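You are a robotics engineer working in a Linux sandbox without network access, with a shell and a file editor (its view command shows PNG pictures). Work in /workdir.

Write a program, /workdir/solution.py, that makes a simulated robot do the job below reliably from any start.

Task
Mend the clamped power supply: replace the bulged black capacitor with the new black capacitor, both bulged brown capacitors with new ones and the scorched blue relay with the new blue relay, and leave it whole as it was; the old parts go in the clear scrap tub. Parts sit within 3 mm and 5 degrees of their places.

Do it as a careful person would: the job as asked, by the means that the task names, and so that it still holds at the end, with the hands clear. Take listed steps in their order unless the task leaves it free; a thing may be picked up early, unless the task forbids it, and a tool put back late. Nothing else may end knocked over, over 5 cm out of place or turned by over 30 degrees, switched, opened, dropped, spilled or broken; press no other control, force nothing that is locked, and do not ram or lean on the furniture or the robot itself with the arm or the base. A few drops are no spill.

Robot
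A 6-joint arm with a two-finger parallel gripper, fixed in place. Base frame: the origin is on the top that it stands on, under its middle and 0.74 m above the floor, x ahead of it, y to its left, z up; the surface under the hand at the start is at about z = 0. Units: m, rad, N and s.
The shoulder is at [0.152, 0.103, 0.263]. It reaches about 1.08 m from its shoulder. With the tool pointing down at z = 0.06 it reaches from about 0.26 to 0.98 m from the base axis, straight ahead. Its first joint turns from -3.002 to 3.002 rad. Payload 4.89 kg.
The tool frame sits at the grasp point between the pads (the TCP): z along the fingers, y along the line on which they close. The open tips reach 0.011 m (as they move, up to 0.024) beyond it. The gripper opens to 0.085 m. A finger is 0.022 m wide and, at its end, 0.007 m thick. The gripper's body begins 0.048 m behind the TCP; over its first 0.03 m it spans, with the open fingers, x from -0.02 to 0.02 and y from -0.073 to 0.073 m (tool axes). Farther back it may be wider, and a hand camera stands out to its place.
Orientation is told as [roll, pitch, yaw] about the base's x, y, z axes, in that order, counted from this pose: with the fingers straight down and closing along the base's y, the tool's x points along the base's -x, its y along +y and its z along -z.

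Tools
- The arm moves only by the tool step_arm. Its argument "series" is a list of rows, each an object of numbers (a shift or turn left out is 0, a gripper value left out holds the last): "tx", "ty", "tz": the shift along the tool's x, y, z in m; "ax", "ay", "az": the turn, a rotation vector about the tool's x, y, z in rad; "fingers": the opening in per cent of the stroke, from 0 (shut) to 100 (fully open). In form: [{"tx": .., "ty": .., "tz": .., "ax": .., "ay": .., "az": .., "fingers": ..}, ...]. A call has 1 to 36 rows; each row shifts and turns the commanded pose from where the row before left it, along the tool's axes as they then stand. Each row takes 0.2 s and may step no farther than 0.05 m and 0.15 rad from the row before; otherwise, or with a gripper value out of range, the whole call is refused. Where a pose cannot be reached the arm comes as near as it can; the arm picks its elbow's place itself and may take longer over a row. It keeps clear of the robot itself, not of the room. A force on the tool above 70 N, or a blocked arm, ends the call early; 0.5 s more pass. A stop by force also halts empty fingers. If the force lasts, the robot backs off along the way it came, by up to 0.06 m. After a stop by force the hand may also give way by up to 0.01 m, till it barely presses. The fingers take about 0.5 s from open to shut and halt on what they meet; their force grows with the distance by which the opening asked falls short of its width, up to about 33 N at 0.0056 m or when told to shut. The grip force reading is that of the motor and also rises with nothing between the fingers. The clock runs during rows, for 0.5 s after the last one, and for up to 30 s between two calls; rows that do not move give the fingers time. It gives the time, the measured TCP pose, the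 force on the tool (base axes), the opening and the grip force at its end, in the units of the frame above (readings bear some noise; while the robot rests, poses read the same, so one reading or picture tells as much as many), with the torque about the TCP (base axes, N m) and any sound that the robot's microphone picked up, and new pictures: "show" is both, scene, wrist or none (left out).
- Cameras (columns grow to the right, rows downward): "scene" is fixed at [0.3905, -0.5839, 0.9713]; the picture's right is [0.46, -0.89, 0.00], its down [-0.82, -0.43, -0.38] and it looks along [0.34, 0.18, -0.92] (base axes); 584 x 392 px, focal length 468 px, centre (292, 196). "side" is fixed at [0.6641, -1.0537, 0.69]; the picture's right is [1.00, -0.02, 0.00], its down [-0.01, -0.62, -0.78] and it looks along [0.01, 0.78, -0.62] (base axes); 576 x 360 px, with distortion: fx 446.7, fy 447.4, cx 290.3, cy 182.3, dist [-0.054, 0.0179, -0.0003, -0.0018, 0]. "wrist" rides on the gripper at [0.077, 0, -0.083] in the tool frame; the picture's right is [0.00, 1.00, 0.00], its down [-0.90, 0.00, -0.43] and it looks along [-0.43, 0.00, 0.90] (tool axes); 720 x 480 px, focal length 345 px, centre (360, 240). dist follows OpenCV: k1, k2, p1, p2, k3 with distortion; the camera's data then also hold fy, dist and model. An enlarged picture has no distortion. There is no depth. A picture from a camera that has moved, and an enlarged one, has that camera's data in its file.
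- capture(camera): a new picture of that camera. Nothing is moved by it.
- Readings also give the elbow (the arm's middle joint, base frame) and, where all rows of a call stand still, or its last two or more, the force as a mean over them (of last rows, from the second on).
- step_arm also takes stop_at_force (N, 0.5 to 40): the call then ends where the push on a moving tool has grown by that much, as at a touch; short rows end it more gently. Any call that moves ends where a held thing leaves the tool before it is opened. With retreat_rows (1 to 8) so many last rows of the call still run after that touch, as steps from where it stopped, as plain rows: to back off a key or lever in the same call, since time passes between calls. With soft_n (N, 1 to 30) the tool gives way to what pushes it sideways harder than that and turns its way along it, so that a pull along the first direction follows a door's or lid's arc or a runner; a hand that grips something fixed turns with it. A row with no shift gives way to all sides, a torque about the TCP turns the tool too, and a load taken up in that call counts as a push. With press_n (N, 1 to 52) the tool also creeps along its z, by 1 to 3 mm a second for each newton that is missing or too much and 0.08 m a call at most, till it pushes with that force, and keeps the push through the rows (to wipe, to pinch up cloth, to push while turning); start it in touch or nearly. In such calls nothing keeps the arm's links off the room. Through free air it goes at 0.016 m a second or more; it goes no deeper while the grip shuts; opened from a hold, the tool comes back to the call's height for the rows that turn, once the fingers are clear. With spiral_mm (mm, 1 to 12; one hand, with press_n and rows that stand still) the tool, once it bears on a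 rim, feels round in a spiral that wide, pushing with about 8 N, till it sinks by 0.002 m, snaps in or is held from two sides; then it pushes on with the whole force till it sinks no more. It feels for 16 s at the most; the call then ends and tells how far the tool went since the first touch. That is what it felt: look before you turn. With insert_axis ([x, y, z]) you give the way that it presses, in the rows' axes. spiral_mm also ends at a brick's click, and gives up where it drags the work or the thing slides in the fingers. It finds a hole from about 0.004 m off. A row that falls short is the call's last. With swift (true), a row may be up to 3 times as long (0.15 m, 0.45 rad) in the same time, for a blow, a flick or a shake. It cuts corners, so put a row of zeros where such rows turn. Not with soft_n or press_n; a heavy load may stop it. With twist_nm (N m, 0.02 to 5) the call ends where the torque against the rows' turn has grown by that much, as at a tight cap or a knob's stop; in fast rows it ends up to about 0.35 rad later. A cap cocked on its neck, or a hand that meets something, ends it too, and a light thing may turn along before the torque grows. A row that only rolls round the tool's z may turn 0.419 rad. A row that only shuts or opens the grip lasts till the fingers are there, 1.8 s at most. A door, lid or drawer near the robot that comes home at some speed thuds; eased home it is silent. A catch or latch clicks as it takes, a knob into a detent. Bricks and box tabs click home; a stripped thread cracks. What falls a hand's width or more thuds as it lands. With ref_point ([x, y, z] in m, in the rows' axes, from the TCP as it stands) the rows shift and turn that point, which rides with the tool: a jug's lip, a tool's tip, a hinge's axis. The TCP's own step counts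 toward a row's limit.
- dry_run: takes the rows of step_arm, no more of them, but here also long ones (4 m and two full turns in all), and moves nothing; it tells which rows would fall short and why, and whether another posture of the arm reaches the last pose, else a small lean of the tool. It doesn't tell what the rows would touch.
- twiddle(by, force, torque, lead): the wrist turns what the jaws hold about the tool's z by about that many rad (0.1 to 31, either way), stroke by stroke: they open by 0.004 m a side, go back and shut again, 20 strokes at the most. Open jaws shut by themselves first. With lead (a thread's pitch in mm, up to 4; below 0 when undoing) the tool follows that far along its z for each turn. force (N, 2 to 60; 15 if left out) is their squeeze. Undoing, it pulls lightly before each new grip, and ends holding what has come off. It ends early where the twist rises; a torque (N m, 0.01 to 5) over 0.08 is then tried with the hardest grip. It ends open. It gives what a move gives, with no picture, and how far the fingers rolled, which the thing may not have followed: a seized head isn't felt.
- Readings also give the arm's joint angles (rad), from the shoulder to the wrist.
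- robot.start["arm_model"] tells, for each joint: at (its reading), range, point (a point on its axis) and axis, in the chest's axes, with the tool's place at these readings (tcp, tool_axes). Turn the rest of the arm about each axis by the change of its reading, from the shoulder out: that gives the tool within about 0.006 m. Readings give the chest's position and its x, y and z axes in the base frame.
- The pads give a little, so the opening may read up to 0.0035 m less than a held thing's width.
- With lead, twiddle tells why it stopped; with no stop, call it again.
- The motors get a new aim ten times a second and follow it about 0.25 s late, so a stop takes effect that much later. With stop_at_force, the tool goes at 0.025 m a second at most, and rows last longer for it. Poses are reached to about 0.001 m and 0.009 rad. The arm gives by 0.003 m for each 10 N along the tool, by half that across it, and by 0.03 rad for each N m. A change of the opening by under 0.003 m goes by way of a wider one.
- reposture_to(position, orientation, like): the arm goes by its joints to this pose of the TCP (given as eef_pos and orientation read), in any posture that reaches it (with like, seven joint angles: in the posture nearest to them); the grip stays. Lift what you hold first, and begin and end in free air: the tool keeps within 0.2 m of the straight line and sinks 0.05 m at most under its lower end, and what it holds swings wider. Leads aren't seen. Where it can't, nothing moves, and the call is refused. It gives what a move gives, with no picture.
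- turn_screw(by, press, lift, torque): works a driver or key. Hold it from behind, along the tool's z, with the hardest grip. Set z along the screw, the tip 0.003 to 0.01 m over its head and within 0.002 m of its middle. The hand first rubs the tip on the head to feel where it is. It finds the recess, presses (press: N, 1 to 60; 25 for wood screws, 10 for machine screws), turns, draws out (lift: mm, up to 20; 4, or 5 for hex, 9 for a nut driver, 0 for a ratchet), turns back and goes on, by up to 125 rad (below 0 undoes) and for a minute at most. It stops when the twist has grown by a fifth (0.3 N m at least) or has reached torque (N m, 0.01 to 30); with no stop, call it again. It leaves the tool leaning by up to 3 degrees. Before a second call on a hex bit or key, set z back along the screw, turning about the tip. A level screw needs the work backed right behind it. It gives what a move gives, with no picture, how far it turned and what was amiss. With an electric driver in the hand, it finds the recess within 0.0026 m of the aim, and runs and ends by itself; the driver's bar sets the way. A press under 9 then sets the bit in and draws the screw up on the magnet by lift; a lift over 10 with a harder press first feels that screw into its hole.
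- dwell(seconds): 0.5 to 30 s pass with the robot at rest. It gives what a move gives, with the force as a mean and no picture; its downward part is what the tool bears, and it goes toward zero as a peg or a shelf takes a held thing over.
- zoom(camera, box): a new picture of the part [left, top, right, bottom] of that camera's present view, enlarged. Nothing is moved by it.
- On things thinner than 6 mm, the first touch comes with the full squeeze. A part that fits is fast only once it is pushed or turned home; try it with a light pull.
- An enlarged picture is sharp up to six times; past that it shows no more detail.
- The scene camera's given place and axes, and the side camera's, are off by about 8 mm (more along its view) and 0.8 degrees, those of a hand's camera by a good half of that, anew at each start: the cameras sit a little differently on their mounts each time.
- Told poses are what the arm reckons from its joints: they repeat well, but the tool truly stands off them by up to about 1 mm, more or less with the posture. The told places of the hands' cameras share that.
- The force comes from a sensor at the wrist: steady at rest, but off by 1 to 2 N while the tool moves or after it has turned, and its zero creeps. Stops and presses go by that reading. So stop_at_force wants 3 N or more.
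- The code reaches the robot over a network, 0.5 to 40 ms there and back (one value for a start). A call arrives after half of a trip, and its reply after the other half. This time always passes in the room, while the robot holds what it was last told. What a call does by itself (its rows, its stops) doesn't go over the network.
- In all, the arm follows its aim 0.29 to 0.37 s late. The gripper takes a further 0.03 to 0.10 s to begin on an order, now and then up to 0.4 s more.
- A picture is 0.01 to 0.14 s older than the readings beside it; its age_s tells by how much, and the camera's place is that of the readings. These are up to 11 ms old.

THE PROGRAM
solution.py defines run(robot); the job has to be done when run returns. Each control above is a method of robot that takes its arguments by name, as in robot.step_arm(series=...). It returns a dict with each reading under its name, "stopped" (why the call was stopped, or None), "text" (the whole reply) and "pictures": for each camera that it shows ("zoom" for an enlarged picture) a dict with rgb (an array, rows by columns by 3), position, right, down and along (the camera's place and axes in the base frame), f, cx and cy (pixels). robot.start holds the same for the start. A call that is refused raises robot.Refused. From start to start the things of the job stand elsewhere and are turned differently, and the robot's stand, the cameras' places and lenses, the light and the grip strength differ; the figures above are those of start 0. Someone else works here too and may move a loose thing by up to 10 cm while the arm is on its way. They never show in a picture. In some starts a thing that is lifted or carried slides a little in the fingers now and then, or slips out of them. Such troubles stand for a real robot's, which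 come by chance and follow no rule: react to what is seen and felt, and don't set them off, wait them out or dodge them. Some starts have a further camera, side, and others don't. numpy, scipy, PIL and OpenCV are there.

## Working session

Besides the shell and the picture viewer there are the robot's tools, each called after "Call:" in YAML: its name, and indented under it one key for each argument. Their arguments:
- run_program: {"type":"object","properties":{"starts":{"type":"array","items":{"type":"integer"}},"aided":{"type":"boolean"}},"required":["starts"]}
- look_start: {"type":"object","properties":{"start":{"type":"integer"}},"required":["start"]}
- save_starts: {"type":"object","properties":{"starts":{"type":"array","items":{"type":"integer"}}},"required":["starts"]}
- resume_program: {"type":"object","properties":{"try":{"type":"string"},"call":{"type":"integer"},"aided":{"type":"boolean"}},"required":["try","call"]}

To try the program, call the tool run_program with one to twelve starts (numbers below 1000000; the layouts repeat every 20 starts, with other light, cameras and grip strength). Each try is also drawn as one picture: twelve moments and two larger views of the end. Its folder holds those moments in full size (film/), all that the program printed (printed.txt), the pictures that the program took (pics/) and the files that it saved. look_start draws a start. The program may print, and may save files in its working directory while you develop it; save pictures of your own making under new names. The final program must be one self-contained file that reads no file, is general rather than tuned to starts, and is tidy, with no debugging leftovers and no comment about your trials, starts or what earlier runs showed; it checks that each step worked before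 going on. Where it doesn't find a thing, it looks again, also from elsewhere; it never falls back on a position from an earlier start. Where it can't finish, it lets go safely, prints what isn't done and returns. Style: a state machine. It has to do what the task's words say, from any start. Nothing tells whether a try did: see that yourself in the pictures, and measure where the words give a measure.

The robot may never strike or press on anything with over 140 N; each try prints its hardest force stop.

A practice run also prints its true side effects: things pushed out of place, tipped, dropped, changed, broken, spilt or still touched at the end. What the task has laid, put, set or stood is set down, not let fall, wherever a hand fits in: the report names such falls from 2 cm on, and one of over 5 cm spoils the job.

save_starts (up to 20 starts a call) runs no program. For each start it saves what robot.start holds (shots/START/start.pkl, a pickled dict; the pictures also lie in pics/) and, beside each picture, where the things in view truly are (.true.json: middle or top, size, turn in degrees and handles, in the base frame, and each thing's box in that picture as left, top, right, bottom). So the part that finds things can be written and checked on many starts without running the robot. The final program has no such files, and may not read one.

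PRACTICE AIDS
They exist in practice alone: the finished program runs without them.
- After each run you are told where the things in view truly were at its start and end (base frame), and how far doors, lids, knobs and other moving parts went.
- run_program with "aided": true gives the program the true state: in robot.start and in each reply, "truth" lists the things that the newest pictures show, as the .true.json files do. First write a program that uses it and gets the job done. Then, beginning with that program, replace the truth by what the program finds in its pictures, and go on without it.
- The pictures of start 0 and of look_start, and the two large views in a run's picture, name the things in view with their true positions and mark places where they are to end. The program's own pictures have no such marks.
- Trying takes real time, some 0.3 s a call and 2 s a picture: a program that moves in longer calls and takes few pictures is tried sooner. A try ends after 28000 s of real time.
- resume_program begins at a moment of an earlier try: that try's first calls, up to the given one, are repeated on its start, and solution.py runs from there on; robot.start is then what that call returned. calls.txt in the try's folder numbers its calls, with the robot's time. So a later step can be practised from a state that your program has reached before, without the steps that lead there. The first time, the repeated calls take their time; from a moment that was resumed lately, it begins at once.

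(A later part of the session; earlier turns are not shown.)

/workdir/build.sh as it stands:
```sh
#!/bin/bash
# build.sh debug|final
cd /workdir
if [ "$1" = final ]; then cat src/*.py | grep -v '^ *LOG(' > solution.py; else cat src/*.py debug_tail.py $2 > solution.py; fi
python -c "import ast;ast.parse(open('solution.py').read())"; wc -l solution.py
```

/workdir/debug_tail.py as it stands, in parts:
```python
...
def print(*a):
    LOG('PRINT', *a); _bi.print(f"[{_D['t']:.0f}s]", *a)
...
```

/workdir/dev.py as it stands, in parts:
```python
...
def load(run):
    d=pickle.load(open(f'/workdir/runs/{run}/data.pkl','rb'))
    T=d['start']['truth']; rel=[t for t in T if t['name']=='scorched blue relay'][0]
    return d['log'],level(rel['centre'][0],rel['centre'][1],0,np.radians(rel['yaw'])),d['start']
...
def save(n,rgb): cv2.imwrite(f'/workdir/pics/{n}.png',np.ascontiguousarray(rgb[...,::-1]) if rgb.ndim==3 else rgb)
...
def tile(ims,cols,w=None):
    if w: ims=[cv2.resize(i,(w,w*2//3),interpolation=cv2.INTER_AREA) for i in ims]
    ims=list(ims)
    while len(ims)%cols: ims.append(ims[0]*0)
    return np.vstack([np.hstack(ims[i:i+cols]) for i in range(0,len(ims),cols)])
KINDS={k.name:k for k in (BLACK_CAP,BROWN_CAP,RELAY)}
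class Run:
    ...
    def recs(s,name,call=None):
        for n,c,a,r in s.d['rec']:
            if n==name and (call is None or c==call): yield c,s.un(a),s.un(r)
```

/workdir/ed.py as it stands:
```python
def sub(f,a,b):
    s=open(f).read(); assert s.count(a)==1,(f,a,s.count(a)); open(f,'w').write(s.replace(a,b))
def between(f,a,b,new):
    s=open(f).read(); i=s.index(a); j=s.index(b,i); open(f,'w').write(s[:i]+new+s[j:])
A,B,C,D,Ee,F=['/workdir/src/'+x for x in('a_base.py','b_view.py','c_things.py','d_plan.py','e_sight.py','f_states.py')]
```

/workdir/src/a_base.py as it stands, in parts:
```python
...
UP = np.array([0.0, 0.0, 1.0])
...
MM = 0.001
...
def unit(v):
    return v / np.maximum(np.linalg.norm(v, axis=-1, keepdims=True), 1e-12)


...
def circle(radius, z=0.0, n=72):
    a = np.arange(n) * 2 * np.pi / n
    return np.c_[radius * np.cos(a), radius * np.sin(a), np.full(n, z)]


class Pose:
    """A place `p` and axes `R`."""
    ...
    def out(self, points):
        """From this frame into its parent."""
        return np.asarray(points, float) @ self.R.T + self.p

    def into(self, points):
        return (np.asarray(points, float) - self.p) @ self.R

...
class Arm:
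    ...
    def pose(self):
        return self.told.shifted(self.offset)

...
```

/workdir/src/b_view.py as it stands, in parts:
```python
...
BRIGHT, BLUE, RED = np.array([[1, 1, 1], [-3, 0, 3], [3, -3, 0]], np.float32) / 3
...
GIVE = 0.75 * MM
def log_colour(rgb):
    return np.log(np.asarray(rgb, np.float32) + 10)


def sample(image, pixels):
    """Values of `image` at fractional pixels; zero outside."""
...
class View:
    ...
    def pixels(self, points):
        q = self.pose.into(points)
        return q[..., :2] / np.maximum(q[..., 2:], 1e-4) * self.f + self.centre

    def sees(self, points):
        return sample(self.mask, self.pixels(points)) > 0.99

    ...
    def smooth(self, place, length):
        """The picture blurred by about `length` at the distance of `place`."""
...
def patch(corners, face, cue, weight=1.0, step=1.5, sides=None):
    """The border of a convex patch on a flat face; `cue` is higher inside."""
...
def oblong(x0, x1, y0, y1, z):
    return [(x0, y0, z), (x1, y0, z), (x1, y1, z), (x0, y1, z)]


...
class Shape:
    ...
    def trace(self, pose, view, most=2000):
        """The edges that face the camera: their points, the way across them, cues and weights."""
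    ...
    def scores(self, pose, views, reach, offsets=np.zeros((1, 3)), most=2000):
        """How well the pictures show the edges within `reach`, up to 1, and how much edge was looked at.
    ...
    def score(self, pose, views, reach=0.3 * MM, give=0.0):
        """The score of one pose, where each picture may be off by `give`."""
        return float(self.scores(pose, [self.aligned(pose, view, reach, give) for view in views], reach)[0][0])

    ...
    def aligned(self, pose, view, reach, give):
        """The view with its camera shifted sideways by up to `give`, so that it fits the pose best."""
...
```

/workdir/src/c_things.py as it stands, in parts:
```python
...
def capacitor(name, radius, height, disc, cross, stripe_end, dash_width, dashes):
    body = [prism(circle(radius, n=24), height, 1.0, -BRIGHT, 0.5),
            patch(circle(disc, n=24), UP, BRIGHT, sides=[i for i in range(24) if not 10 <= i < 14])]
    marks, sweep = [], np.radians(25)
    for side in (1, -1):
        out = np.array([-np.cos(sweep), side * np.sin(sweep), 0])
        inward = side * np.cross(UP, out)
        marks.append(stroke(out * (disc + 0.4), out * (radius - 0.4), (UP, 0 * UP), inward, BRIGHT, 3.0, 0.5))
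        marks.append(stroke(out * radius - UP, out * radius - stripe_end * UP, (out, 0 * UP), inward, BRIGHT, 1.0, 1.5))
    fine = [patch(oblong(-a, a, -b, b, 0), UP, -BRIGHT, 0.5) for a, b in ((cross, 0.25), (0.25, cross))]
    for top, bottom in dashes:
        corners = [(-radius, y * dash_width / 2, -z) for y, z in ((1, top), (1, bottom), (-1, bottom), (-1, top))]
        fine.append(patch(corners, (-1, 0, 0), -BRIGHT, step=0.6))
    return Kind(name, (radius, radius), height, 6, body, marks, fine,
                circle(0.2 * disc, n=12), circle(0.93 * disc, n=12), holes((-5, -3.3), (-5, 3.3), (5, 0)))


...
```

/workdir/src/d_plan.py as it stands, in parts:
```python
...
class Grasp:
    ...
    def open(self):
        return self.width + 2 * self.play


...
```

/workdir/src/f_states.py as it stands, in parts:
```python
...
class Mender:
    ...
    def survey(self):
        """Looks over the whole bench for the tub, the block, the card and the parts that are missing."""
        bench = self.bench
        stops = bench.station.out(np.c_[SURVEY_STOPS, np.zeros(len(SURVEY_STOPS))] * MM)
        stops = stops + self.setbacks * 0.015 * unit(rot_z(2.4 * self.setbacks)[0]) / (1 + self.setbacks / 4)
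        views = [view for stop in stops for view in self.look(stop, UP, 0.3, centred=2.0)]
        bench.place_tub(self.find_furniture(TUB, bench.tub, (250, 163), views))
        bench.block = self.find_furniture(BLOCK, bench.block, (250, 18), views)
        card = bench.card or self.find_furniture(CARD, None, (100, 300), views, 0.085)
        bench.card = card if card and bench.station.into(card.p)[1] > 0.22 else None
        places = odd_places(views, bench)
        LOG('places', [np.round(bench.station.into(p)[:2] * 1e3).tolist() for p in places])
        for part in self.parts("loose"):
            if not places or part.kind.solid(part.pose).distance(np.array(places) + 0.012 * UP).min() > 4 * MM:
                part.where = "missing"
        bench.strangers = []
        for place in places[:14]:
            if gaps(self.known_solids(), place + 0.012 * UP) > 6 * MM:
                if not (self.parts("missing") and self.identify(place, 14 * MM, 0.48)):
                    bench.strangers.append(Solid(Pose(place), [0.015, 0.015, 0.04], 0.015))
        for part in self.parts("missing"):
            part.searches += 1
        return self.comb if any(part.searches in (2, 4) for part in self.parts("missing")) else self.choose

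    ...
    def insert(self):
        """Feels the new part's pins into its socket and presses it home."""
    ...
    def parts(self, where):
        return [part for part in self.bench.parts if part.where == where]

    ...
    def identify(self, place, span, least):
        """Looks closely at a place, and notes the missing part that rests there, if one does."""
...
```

```bash
cd /workdir && cat /tmp/a.txt /tmp/b.txt; cat > t21.py <<'E'
from dev import *
def crisp(shape,pose,views,reach,s,offs=np.zeros((1,3))):
    total,seen,whole=0.,0.,1e-9
    for view in views:
        points,across,cue,weight=shape.trace(pose,view)
        along=np.cross(across,unit(points-view.pose.p))
        im=view.smooth(pose.p,reach/2)
        px=[view.pixels(points+side*reach*w) for w in (across,along) for side in (1,-1)]
        v=[log_colour(sample(im,p)) for p in px]
        a,b=((v[0]-v[1])**2).mean(-1),((v[2]-v[3])**2).mean(-1)
        shown=(sample(view.mask,px[0])*sample(view.mask,px[1])>0.99)*weight
        total+=((a-b)/(a+b+s*s)*shown).sum(); seen+=shown.sum(); whole+=weight.sum()
    return total/max(seen,0.6*whole),seen
if __name__=='__main__':
  rows=[]
  for f in sorted(glob.glob('/tmp/hyp_*.pkl')):
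    run=f[9:-4]; R=Run(run)
    for c,H,T in pickle.load(open(f,'rb')):
        a=[x for x in R.recs('recognise',c)][0][1]; views=a[0]
        for k,p,Rm,co in H:
            k=KINDS[k]; P=Pose(p,Rm); cen=P.out(-k.length/2*UP)
            d=[(np.linalg.norm(cen-t['centre']),t) for t in T if k.name in t['name']]
            dist,t=min(d,key=lambda x:x[0]) if d else (1,None)
            near=min([np.linalg.norm(cen-t['centre']) for t in T]+[1])
            tilt=np.degrees(np.arccos(np.clip(Rm[2,2],-1,1)))
            lab='T' if dist<0.0025 and abs(tilt-t['tilt'])<15 else 'n' if near<0.02 else 'F'
            av=[k.whole.aligned(P,v,0.3*MM,GIVE) for v in views]
            rows.append((run,c,lab,k.name,len(views),round(tilt),co,k.whole.score(P,av),k.whole.scores(P,av,.3*MM)[1][0],[crisp(k.whole,P,av,r*MM,s)[0] for r,s in((.3,.04),(.3,.08),(.3,.15),(.5,.06))],np.round(a[4].station.into(cen)*1e3)))
  pickle.dump(rows,open('/tmp/rows.pkl','wb'))
E
python t21.py; cat > t22.py <<'E'
import pickle,numpy as np
np.set_printoptions(suppress=True,precision=2,linewidth=160)
rows=pickle.load(open('/tmp/rows.pkl','rb'))
for lab in 'TFn':
    X=np.array([[r[6],r[7]]+r[9] for r in rows if r[2]==lab]); print(lab,len(X))
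    for q in ((0,10,50) if lab=='T' else (50,95,100)): print('  ',q,np.percentile(X,q,axis=0))
for r in sorted([r for r in rows if r[2]=='T'],key=lambda r:r[9][1])[:8]: print(r[:6],np.round([r[6],r[7]]+r[9],2),r[10])
for r in sorted([r for r in rows if r[2]=='F'],key=lambda r:-r[9][1])[:8]: print(r[:6],np.round([r[6],r[7]]+r[9],2),r[10])
E
python t22.py
```

```text
010_start39 7
011_start14 40
012_start14 6
011_start10 50
011_start7 8
T 92
   0 [0.39 0.21 0.17 0.15 0.11 0.19]
   10 [0.46 0.48 0.62 0.55 0.42 0.64]
   50 [0.69 0.72 0.85 0.81 0.71 0.83]
F 242
   50 [0.29 0.22 0.2  0.19 0.16 0.2 ]
   95 [0.38 0.38 0.42 0.39 0.32 0.41]
   100 [0.51 0.44 0.5  0.47 0.4  0.48]
n 656
   50 [0.43 0.25 0.23 0.19 0.15 0.25]
   95 [0.81 0.52 0.6  0.53 0.42 0.62]
   100 [0.95 0.7  0.85 0.76 0.61 0.87]
('012_start3', 38, 'T', 'black capacitor', 4, 90) [0.42 0.21 0.17 0.15 0.11 0.19] [-28. -62.  15.]
('013_start15', 136, 'T', 'brown capacitor', 4, 90) [0.76 0.41 0.5  0.43 0.34 0.53] [109. -55.  11.]
('013_start15', 132, 'T', 'brown capacitor', 2, 90) [0.73 0.43 0.55 0.46 0.34 0.59] [109. -55.  11.]
('013_start15', 312, 'T', 'brown capacitor', 2, 90) [0.69 0.41 0.56 0.47 0.35 0.57] [109. -55.  11.]
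('011_start10', 58, 'T', 'black capacitor', 2, 0) [0.41 0.43 0.49 0.47 0.43 0.45] [266. -97.  21.]
('012_start7', 184, 'T', 'black capacitor', 2, 89) [0.39 0.44 0.54 0.48 0.4  0.57] [143.  73.  14.]
('012_start10', 47, 'T', 'brown capacitor', 2, 90) [0.54 0.31 0.54 0.49 0.4  0.56] [ 24. 127.  11.]
('012_start7', 281, 'T', 'black capacitor', 2, 90) [0.43 0.41 0.57 0.49 0.41 0.59] [145.  71.  15.]
('011_start10', 102, 'F', 'brown capacitor', 2, 91) [0.38 0.43 0.5  0.47 0.4  0.48] [290.   9.  26.]
('013_start15', 252, 'F', 'brown capacitor', 2, 90) [0.41 0.42 0.49 0.46 0.39 0.48] [289.   6.  25.]
('013_start15', 268, 'F', 'brown capacitor', 2, 89) [0.41 0.44 0.48 0.45 0.39 0.47] [302.   9.  26.]
('013_start15', 264, 'F', 'brown capacitor', 2, 90) [0.27 0.39 0.47 0.44 0.35 0.46] [-123.   20.   11.]
('012_start7', 561, 'F', 'black capacitor', 2, 89) [0.28 0.42 0.45 0.43 0.38 0.41] [287.   5.  27.]
('011_start10', 211, 'F', 'brown capacitor', 2, 90) [0.37 0.44 0.43 0.42 0.37 0.41] [-113.   -0.   11.]
('011_start10', 94, 'F', 'brown capacitor', 2, 91) [0.39 0.4  0.45 0.42 0.35 0.44] [289.   6.  26.]
('011_start10', 102, 'F', 'black capacitor', 2, 90) [0.34 0.42 0.41 0.4  0.35 0.4 ] [287.   5.  29.]
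```

```bash
cd /workdir && cat > t18.py <<'E'
from dev import *
def ov(view,shape,pose,reach=0.3*MM):
    points,across,cue,weight=shape.trace(pose,view)
    sides=[view.pixels(points+s*reach*across) for s in (1,-1)]
    hi,lo=(log_colour(sample(view.smooth(pose.p,reach/3),s)) for s in sides)
    rise=np.tanh(np.einsum('ni,ni->n',hi-lo,cue)/0.25)
    px=view.pixels(points); c=px.mean(0); h=int(np.ptp(px,axis=0).max()*0.62)
    k=450/(2*h)
    im=cv2.warpAffine(view.rgb,np.array([[k,0,225-k*c[0]],[0,k,225-k*c[1]]]),(450,450),flags=cv2.INTER_CUBIC)
    im=np.clip(im*1.4,0,255).astype(np.uint8)
    for q,r,s in zip(px,rise,view.sees(points)):
        cv2.circle(im,tuple(int(x) for x in ((q-c)*k+225)),1,(0,0,255) if not s else (0,255,0) if r>0.5 else (255,255,0) if r>0.15 else (255,0,255),-1)
    return im
if __name__=='__main__':
    ims=[]
    R=Run('013_start15')
    for c,a,r in R.recs('recognise',136):
        for v in a[0]: ims.append(ov(r[0].whole.aligned(r[1],v,.3*MM,GIVE),r[0].whole,r[1]))
    for cc in (252,264):
      for c,a,r in R.recs('recognise',cc):
        for v in a[0]: ims.append(ov(r[0].whole.aligned(r[1],v,.3*MM,GIVE),r[0].whole,r[1]))
    save('a',tile(ims,4))
E
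python t18.py
```

```text
Traceback (most recent call last):
  File "/workdir/t18.py", line 21, in <module>
    for v in a[0]: ims.append(ov(r[0].whole.aligned(r[1],v,.3*MM,GIVE),r[0].whole,r[1]))
                                 ~^^^
TypeError: 'NoneType' object is not subscriptable
```

View /workdir/pics/a.png

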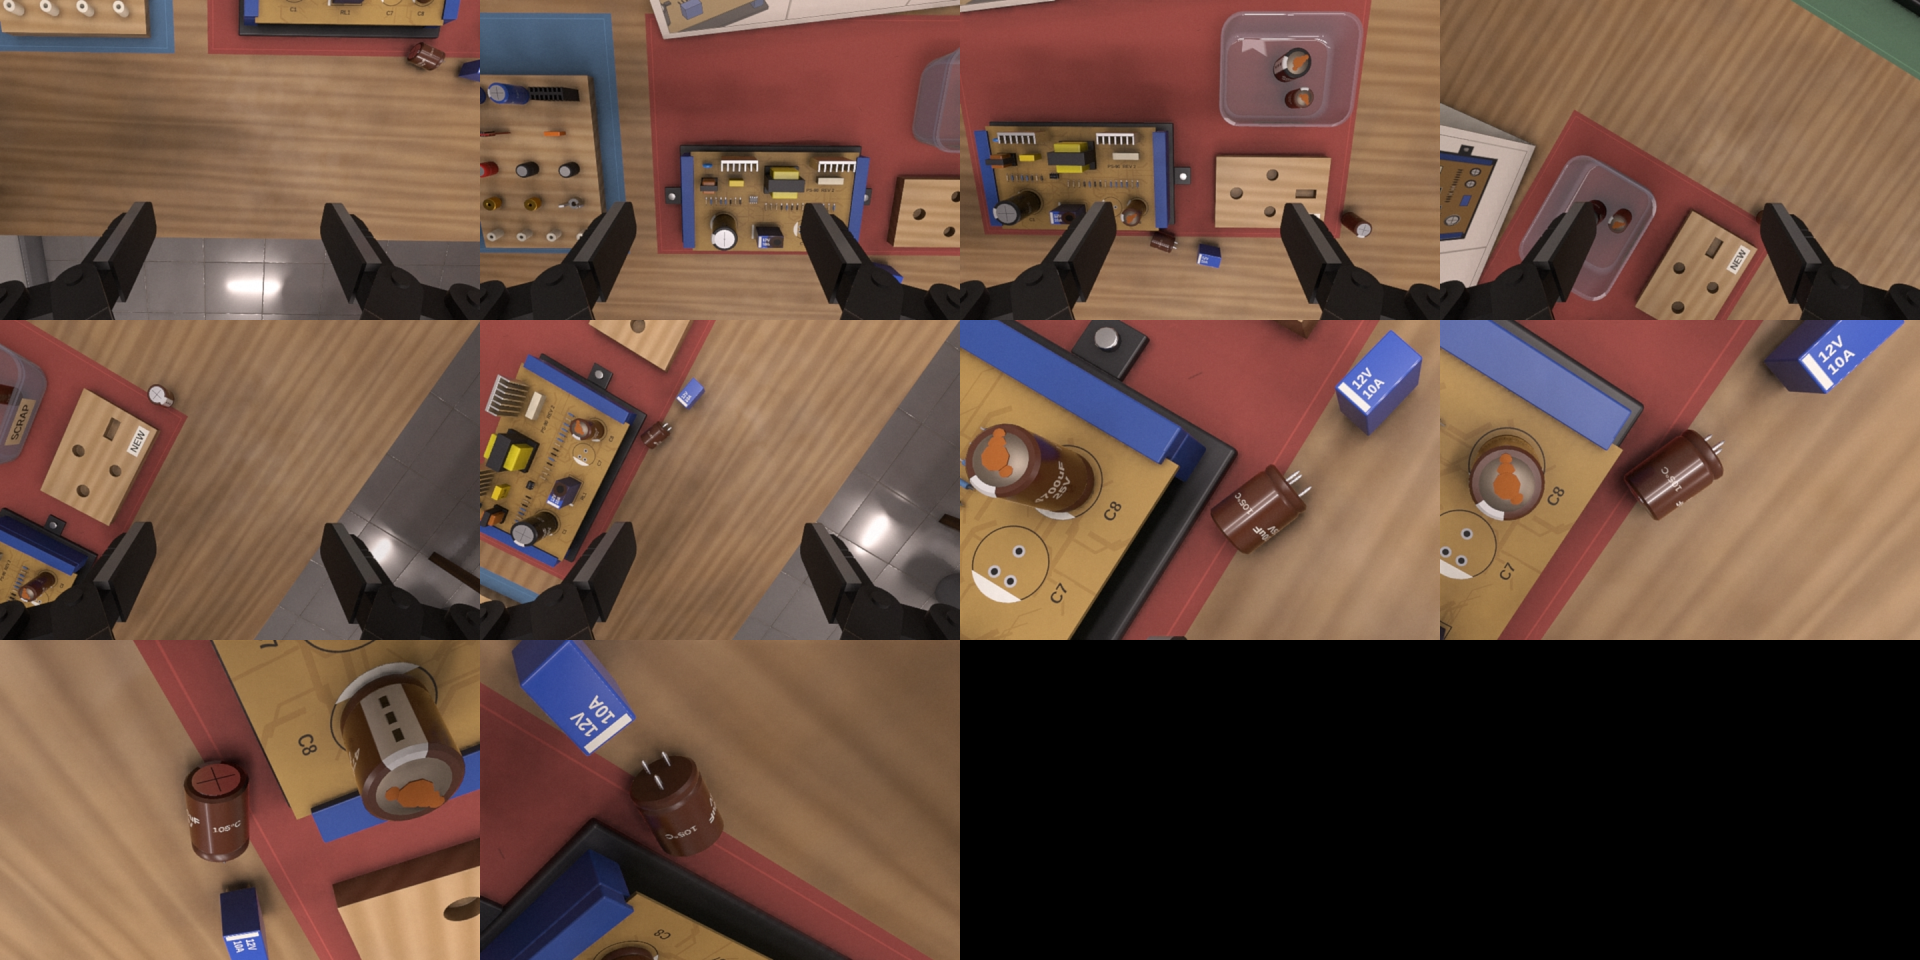

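```bash
cd /workdir && sed -i 's/    for cc in (252,264):/    for cc in (252,264,268):/; s/      for c,a,r in R.recs(.recognise.,cc):/      for c,a,r in [x for x in R.recs("recognise",cc) if x[2]]:/' t18.py && python t18.py && echo ok
```

```text
ok
```

View /workdir/pics/a.png

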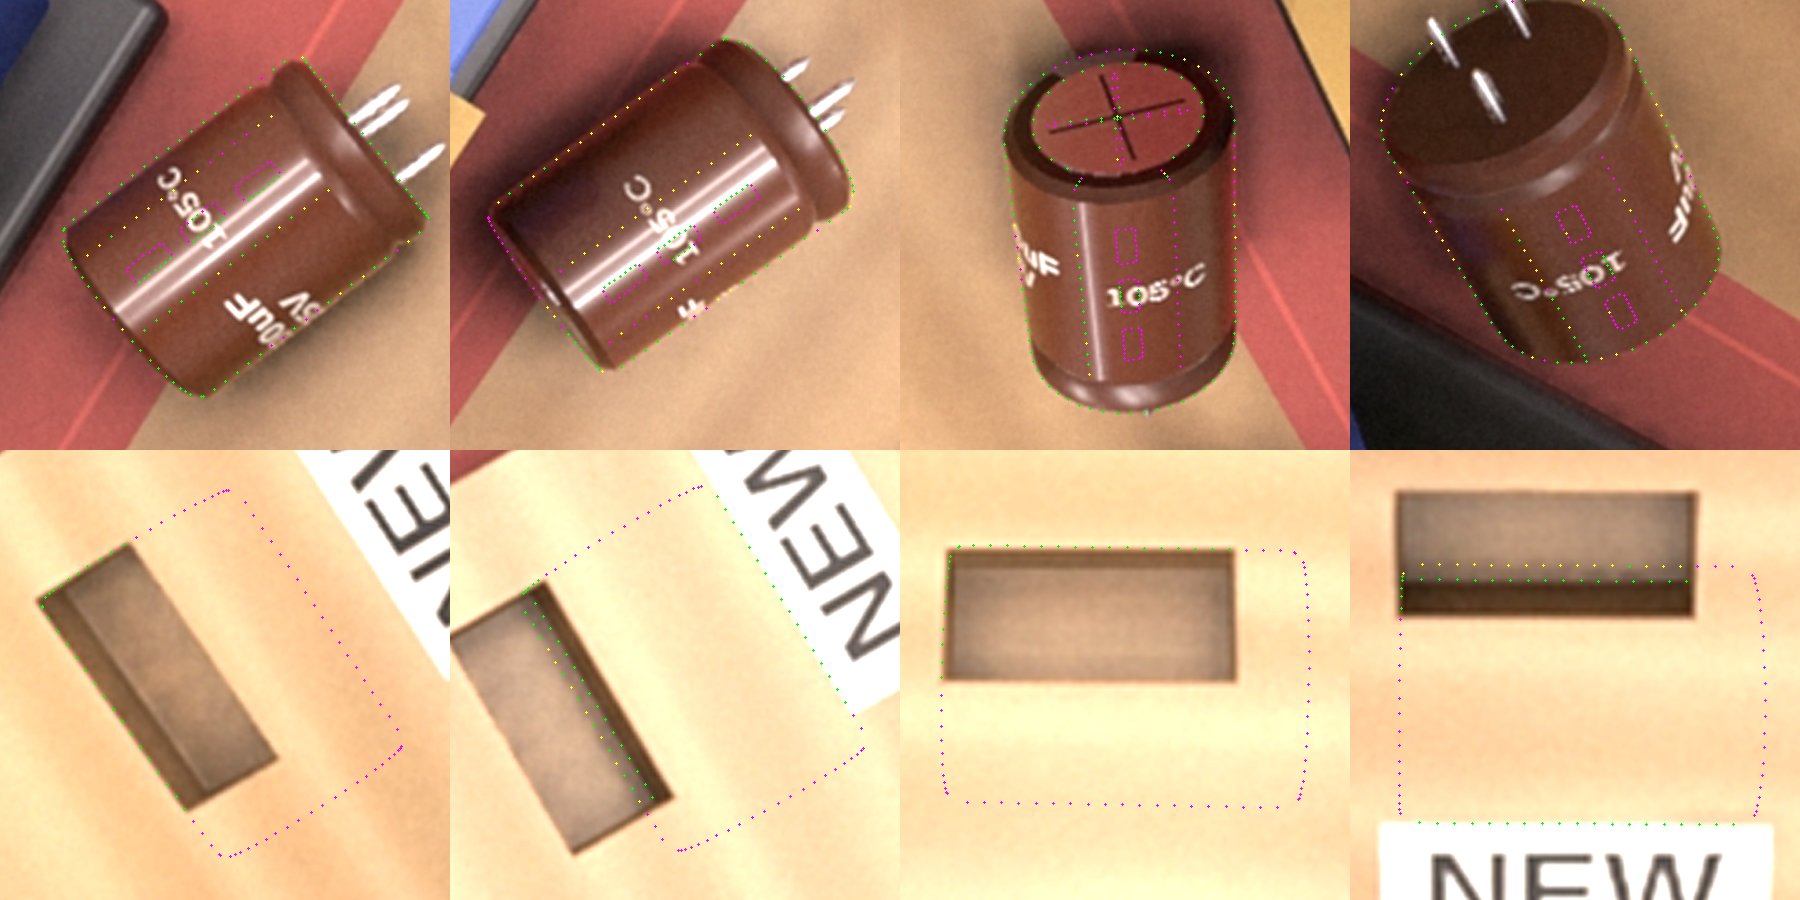

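```bash
cd /workdir && cat > /tmp/e.py <<'E'
import sys; sys.path.insert(0,'/workdir')
from ed import *
sub(C,'''    fine = [patch(oblong(-a, a, -b, b, 0), UP, -BRIGHT, 0.5) for a, b in ((cross, 0.25), (0.25, cross))]
    for top''','''    for top''')
sub(C,'''        fine.append(patch(corners, (-1, 0, 0), -BRIGHT, step=0.6))
''','''        marks.append(patch(corners, (-1, 0, 0), -BRIGHT, step=0.6))
    fine = [patch(oblong(-a, a, -b, b, 0), UP, -BRIGHT, 0.5) for a, b in ((cross, 0.25), (0.25, cross))]
''')
E
python /tmp/e.py; (python t20.py 013_start15 013_start7 013_start14 013_start18 012_start3 010_start39 011_start14 012_start14 > /tmp/a.txt 2>&1 &  python t20.py 012_start7 012_start10 011_start10 011_start7 > /tmp/b.txt 2>&1; wait); python t21.py; cat >> t22.py <<'E'
print('winner per call')
import collections
G=collections.defaultdict(list)
for r in rows: G[r[0],r[1]].append(r)
for key,L in G.items():
    w=max(L,key=lambda r:(r[7]-0.4)*r[8]); t=[r for r in L if r[2]=='T']
    if (t and (w[2]!='T' or w[7]<0.58)) or (w[2]!='T' and w[7]>0.46): print(key,w[2:6],round(w[7],2),round(w[9][1],2),w[10],[(round(r[7],2),round(r[9][1],2)) for r in t])
E
python t22.py | sed -n '1,4p;/winner/,$p'
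```

```text
T 92
   0 [0.39 0.21 0.17 0.15 0.11 0.19]
   10 [0.46 0.5  0.65 0.57 0.45 0.67]
   50 [0.69 0.72 0.85 0.81 0.72 0.83]
winner per call
('011_start10', 58) ('T', 'black capacitor', 2, 0) 0.43 0.47 [266. -97.  21.] [(0.43, np.float64(0.47))]
('011_start10', 287) ('T', 'brown capacitor', 4, 89) 0.57 0.72 [ 25. 126.  11.] [(0.57, np.float64(0.72))]
('011_start10', 705) ('T', 'blue relay', 2, 90) 0.52 0.73 [   3. -107.    8.] [(0.52, np.float64(0.73)), (0.52, np.float64(0.73))]
('011_start14', 91) ('T', 'black capacitor', 2, 90) 0.5 0.64 [209.  82.  15.] [(0.5, np.float64(0.64))]
('011_start14', 96) ('T', 'black capacitor', 4, 89) 0.43 0.55 [209.  82.  14.] [(0.43, np.float64(0.55))]
('011_start7', 84) ('T', 'black capacitor', 2, 89) 0.48 0.56 [143.  73.  14.] [(0.48, np.float64(0.56))]
('012_start10', 47) ('n', 'brown capacitor', 2, 90) 0.46 0.58 [ 19. 130.  11.] [(0.31, np.float64(0.49))]
('012_start10', 52) ('T', 'brown capacitor', 4, 89) 0.52 0.68 [ 24. 127.  11.] [(0.52, np.float64(0.68))]
('012_start14', 34) ('T', 'black capacitor', 2, 90) 0.56 0.66 [209.  82.  15.] [(0.56, np.float64(0.66))]
('012_start14', 81) ('T', 'black capacitor', 2, 90) 0.55 0.6 [208.  82.  15.] [(0.55, np.float64(0.6))]
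('012_start7', 184) ('T', 'black capacitor', 2, 89) 0.44 0.48 [143.  73.  14.] [(0.44, np.float64(0.48))]
('012_start7', 281) ('T', 'black capacitor', 2, 90) 0.41 0.49 [145.  71.  15.] [(0.41, np.float64(0.49))]
('013_start15', 35) ('n', 'black capacitor', 2, 89) 0.56 0.5 [-144.    8.   15.] []
```

```bash
cd /workdir && cat > /tmp/e.py <<'E'
import sys; sys.path.insert(0,'/workdir')
from ed import *
sub(F,'''        bench.strangers = []
        for place in places[:14]:
''','''        bench.strangers = []
        least = 0.4 if any(part.searches for part in self.parts("missing")) else 0.48
        for place in places[:14]:
''')
sub(F,"self.identify(place, 14 * MM, 0.48)","self.identify(place, 14 * MM, least)")
E
python /tmp/e.py; ./build.sh debug
```

```text
1762 solution.py
```

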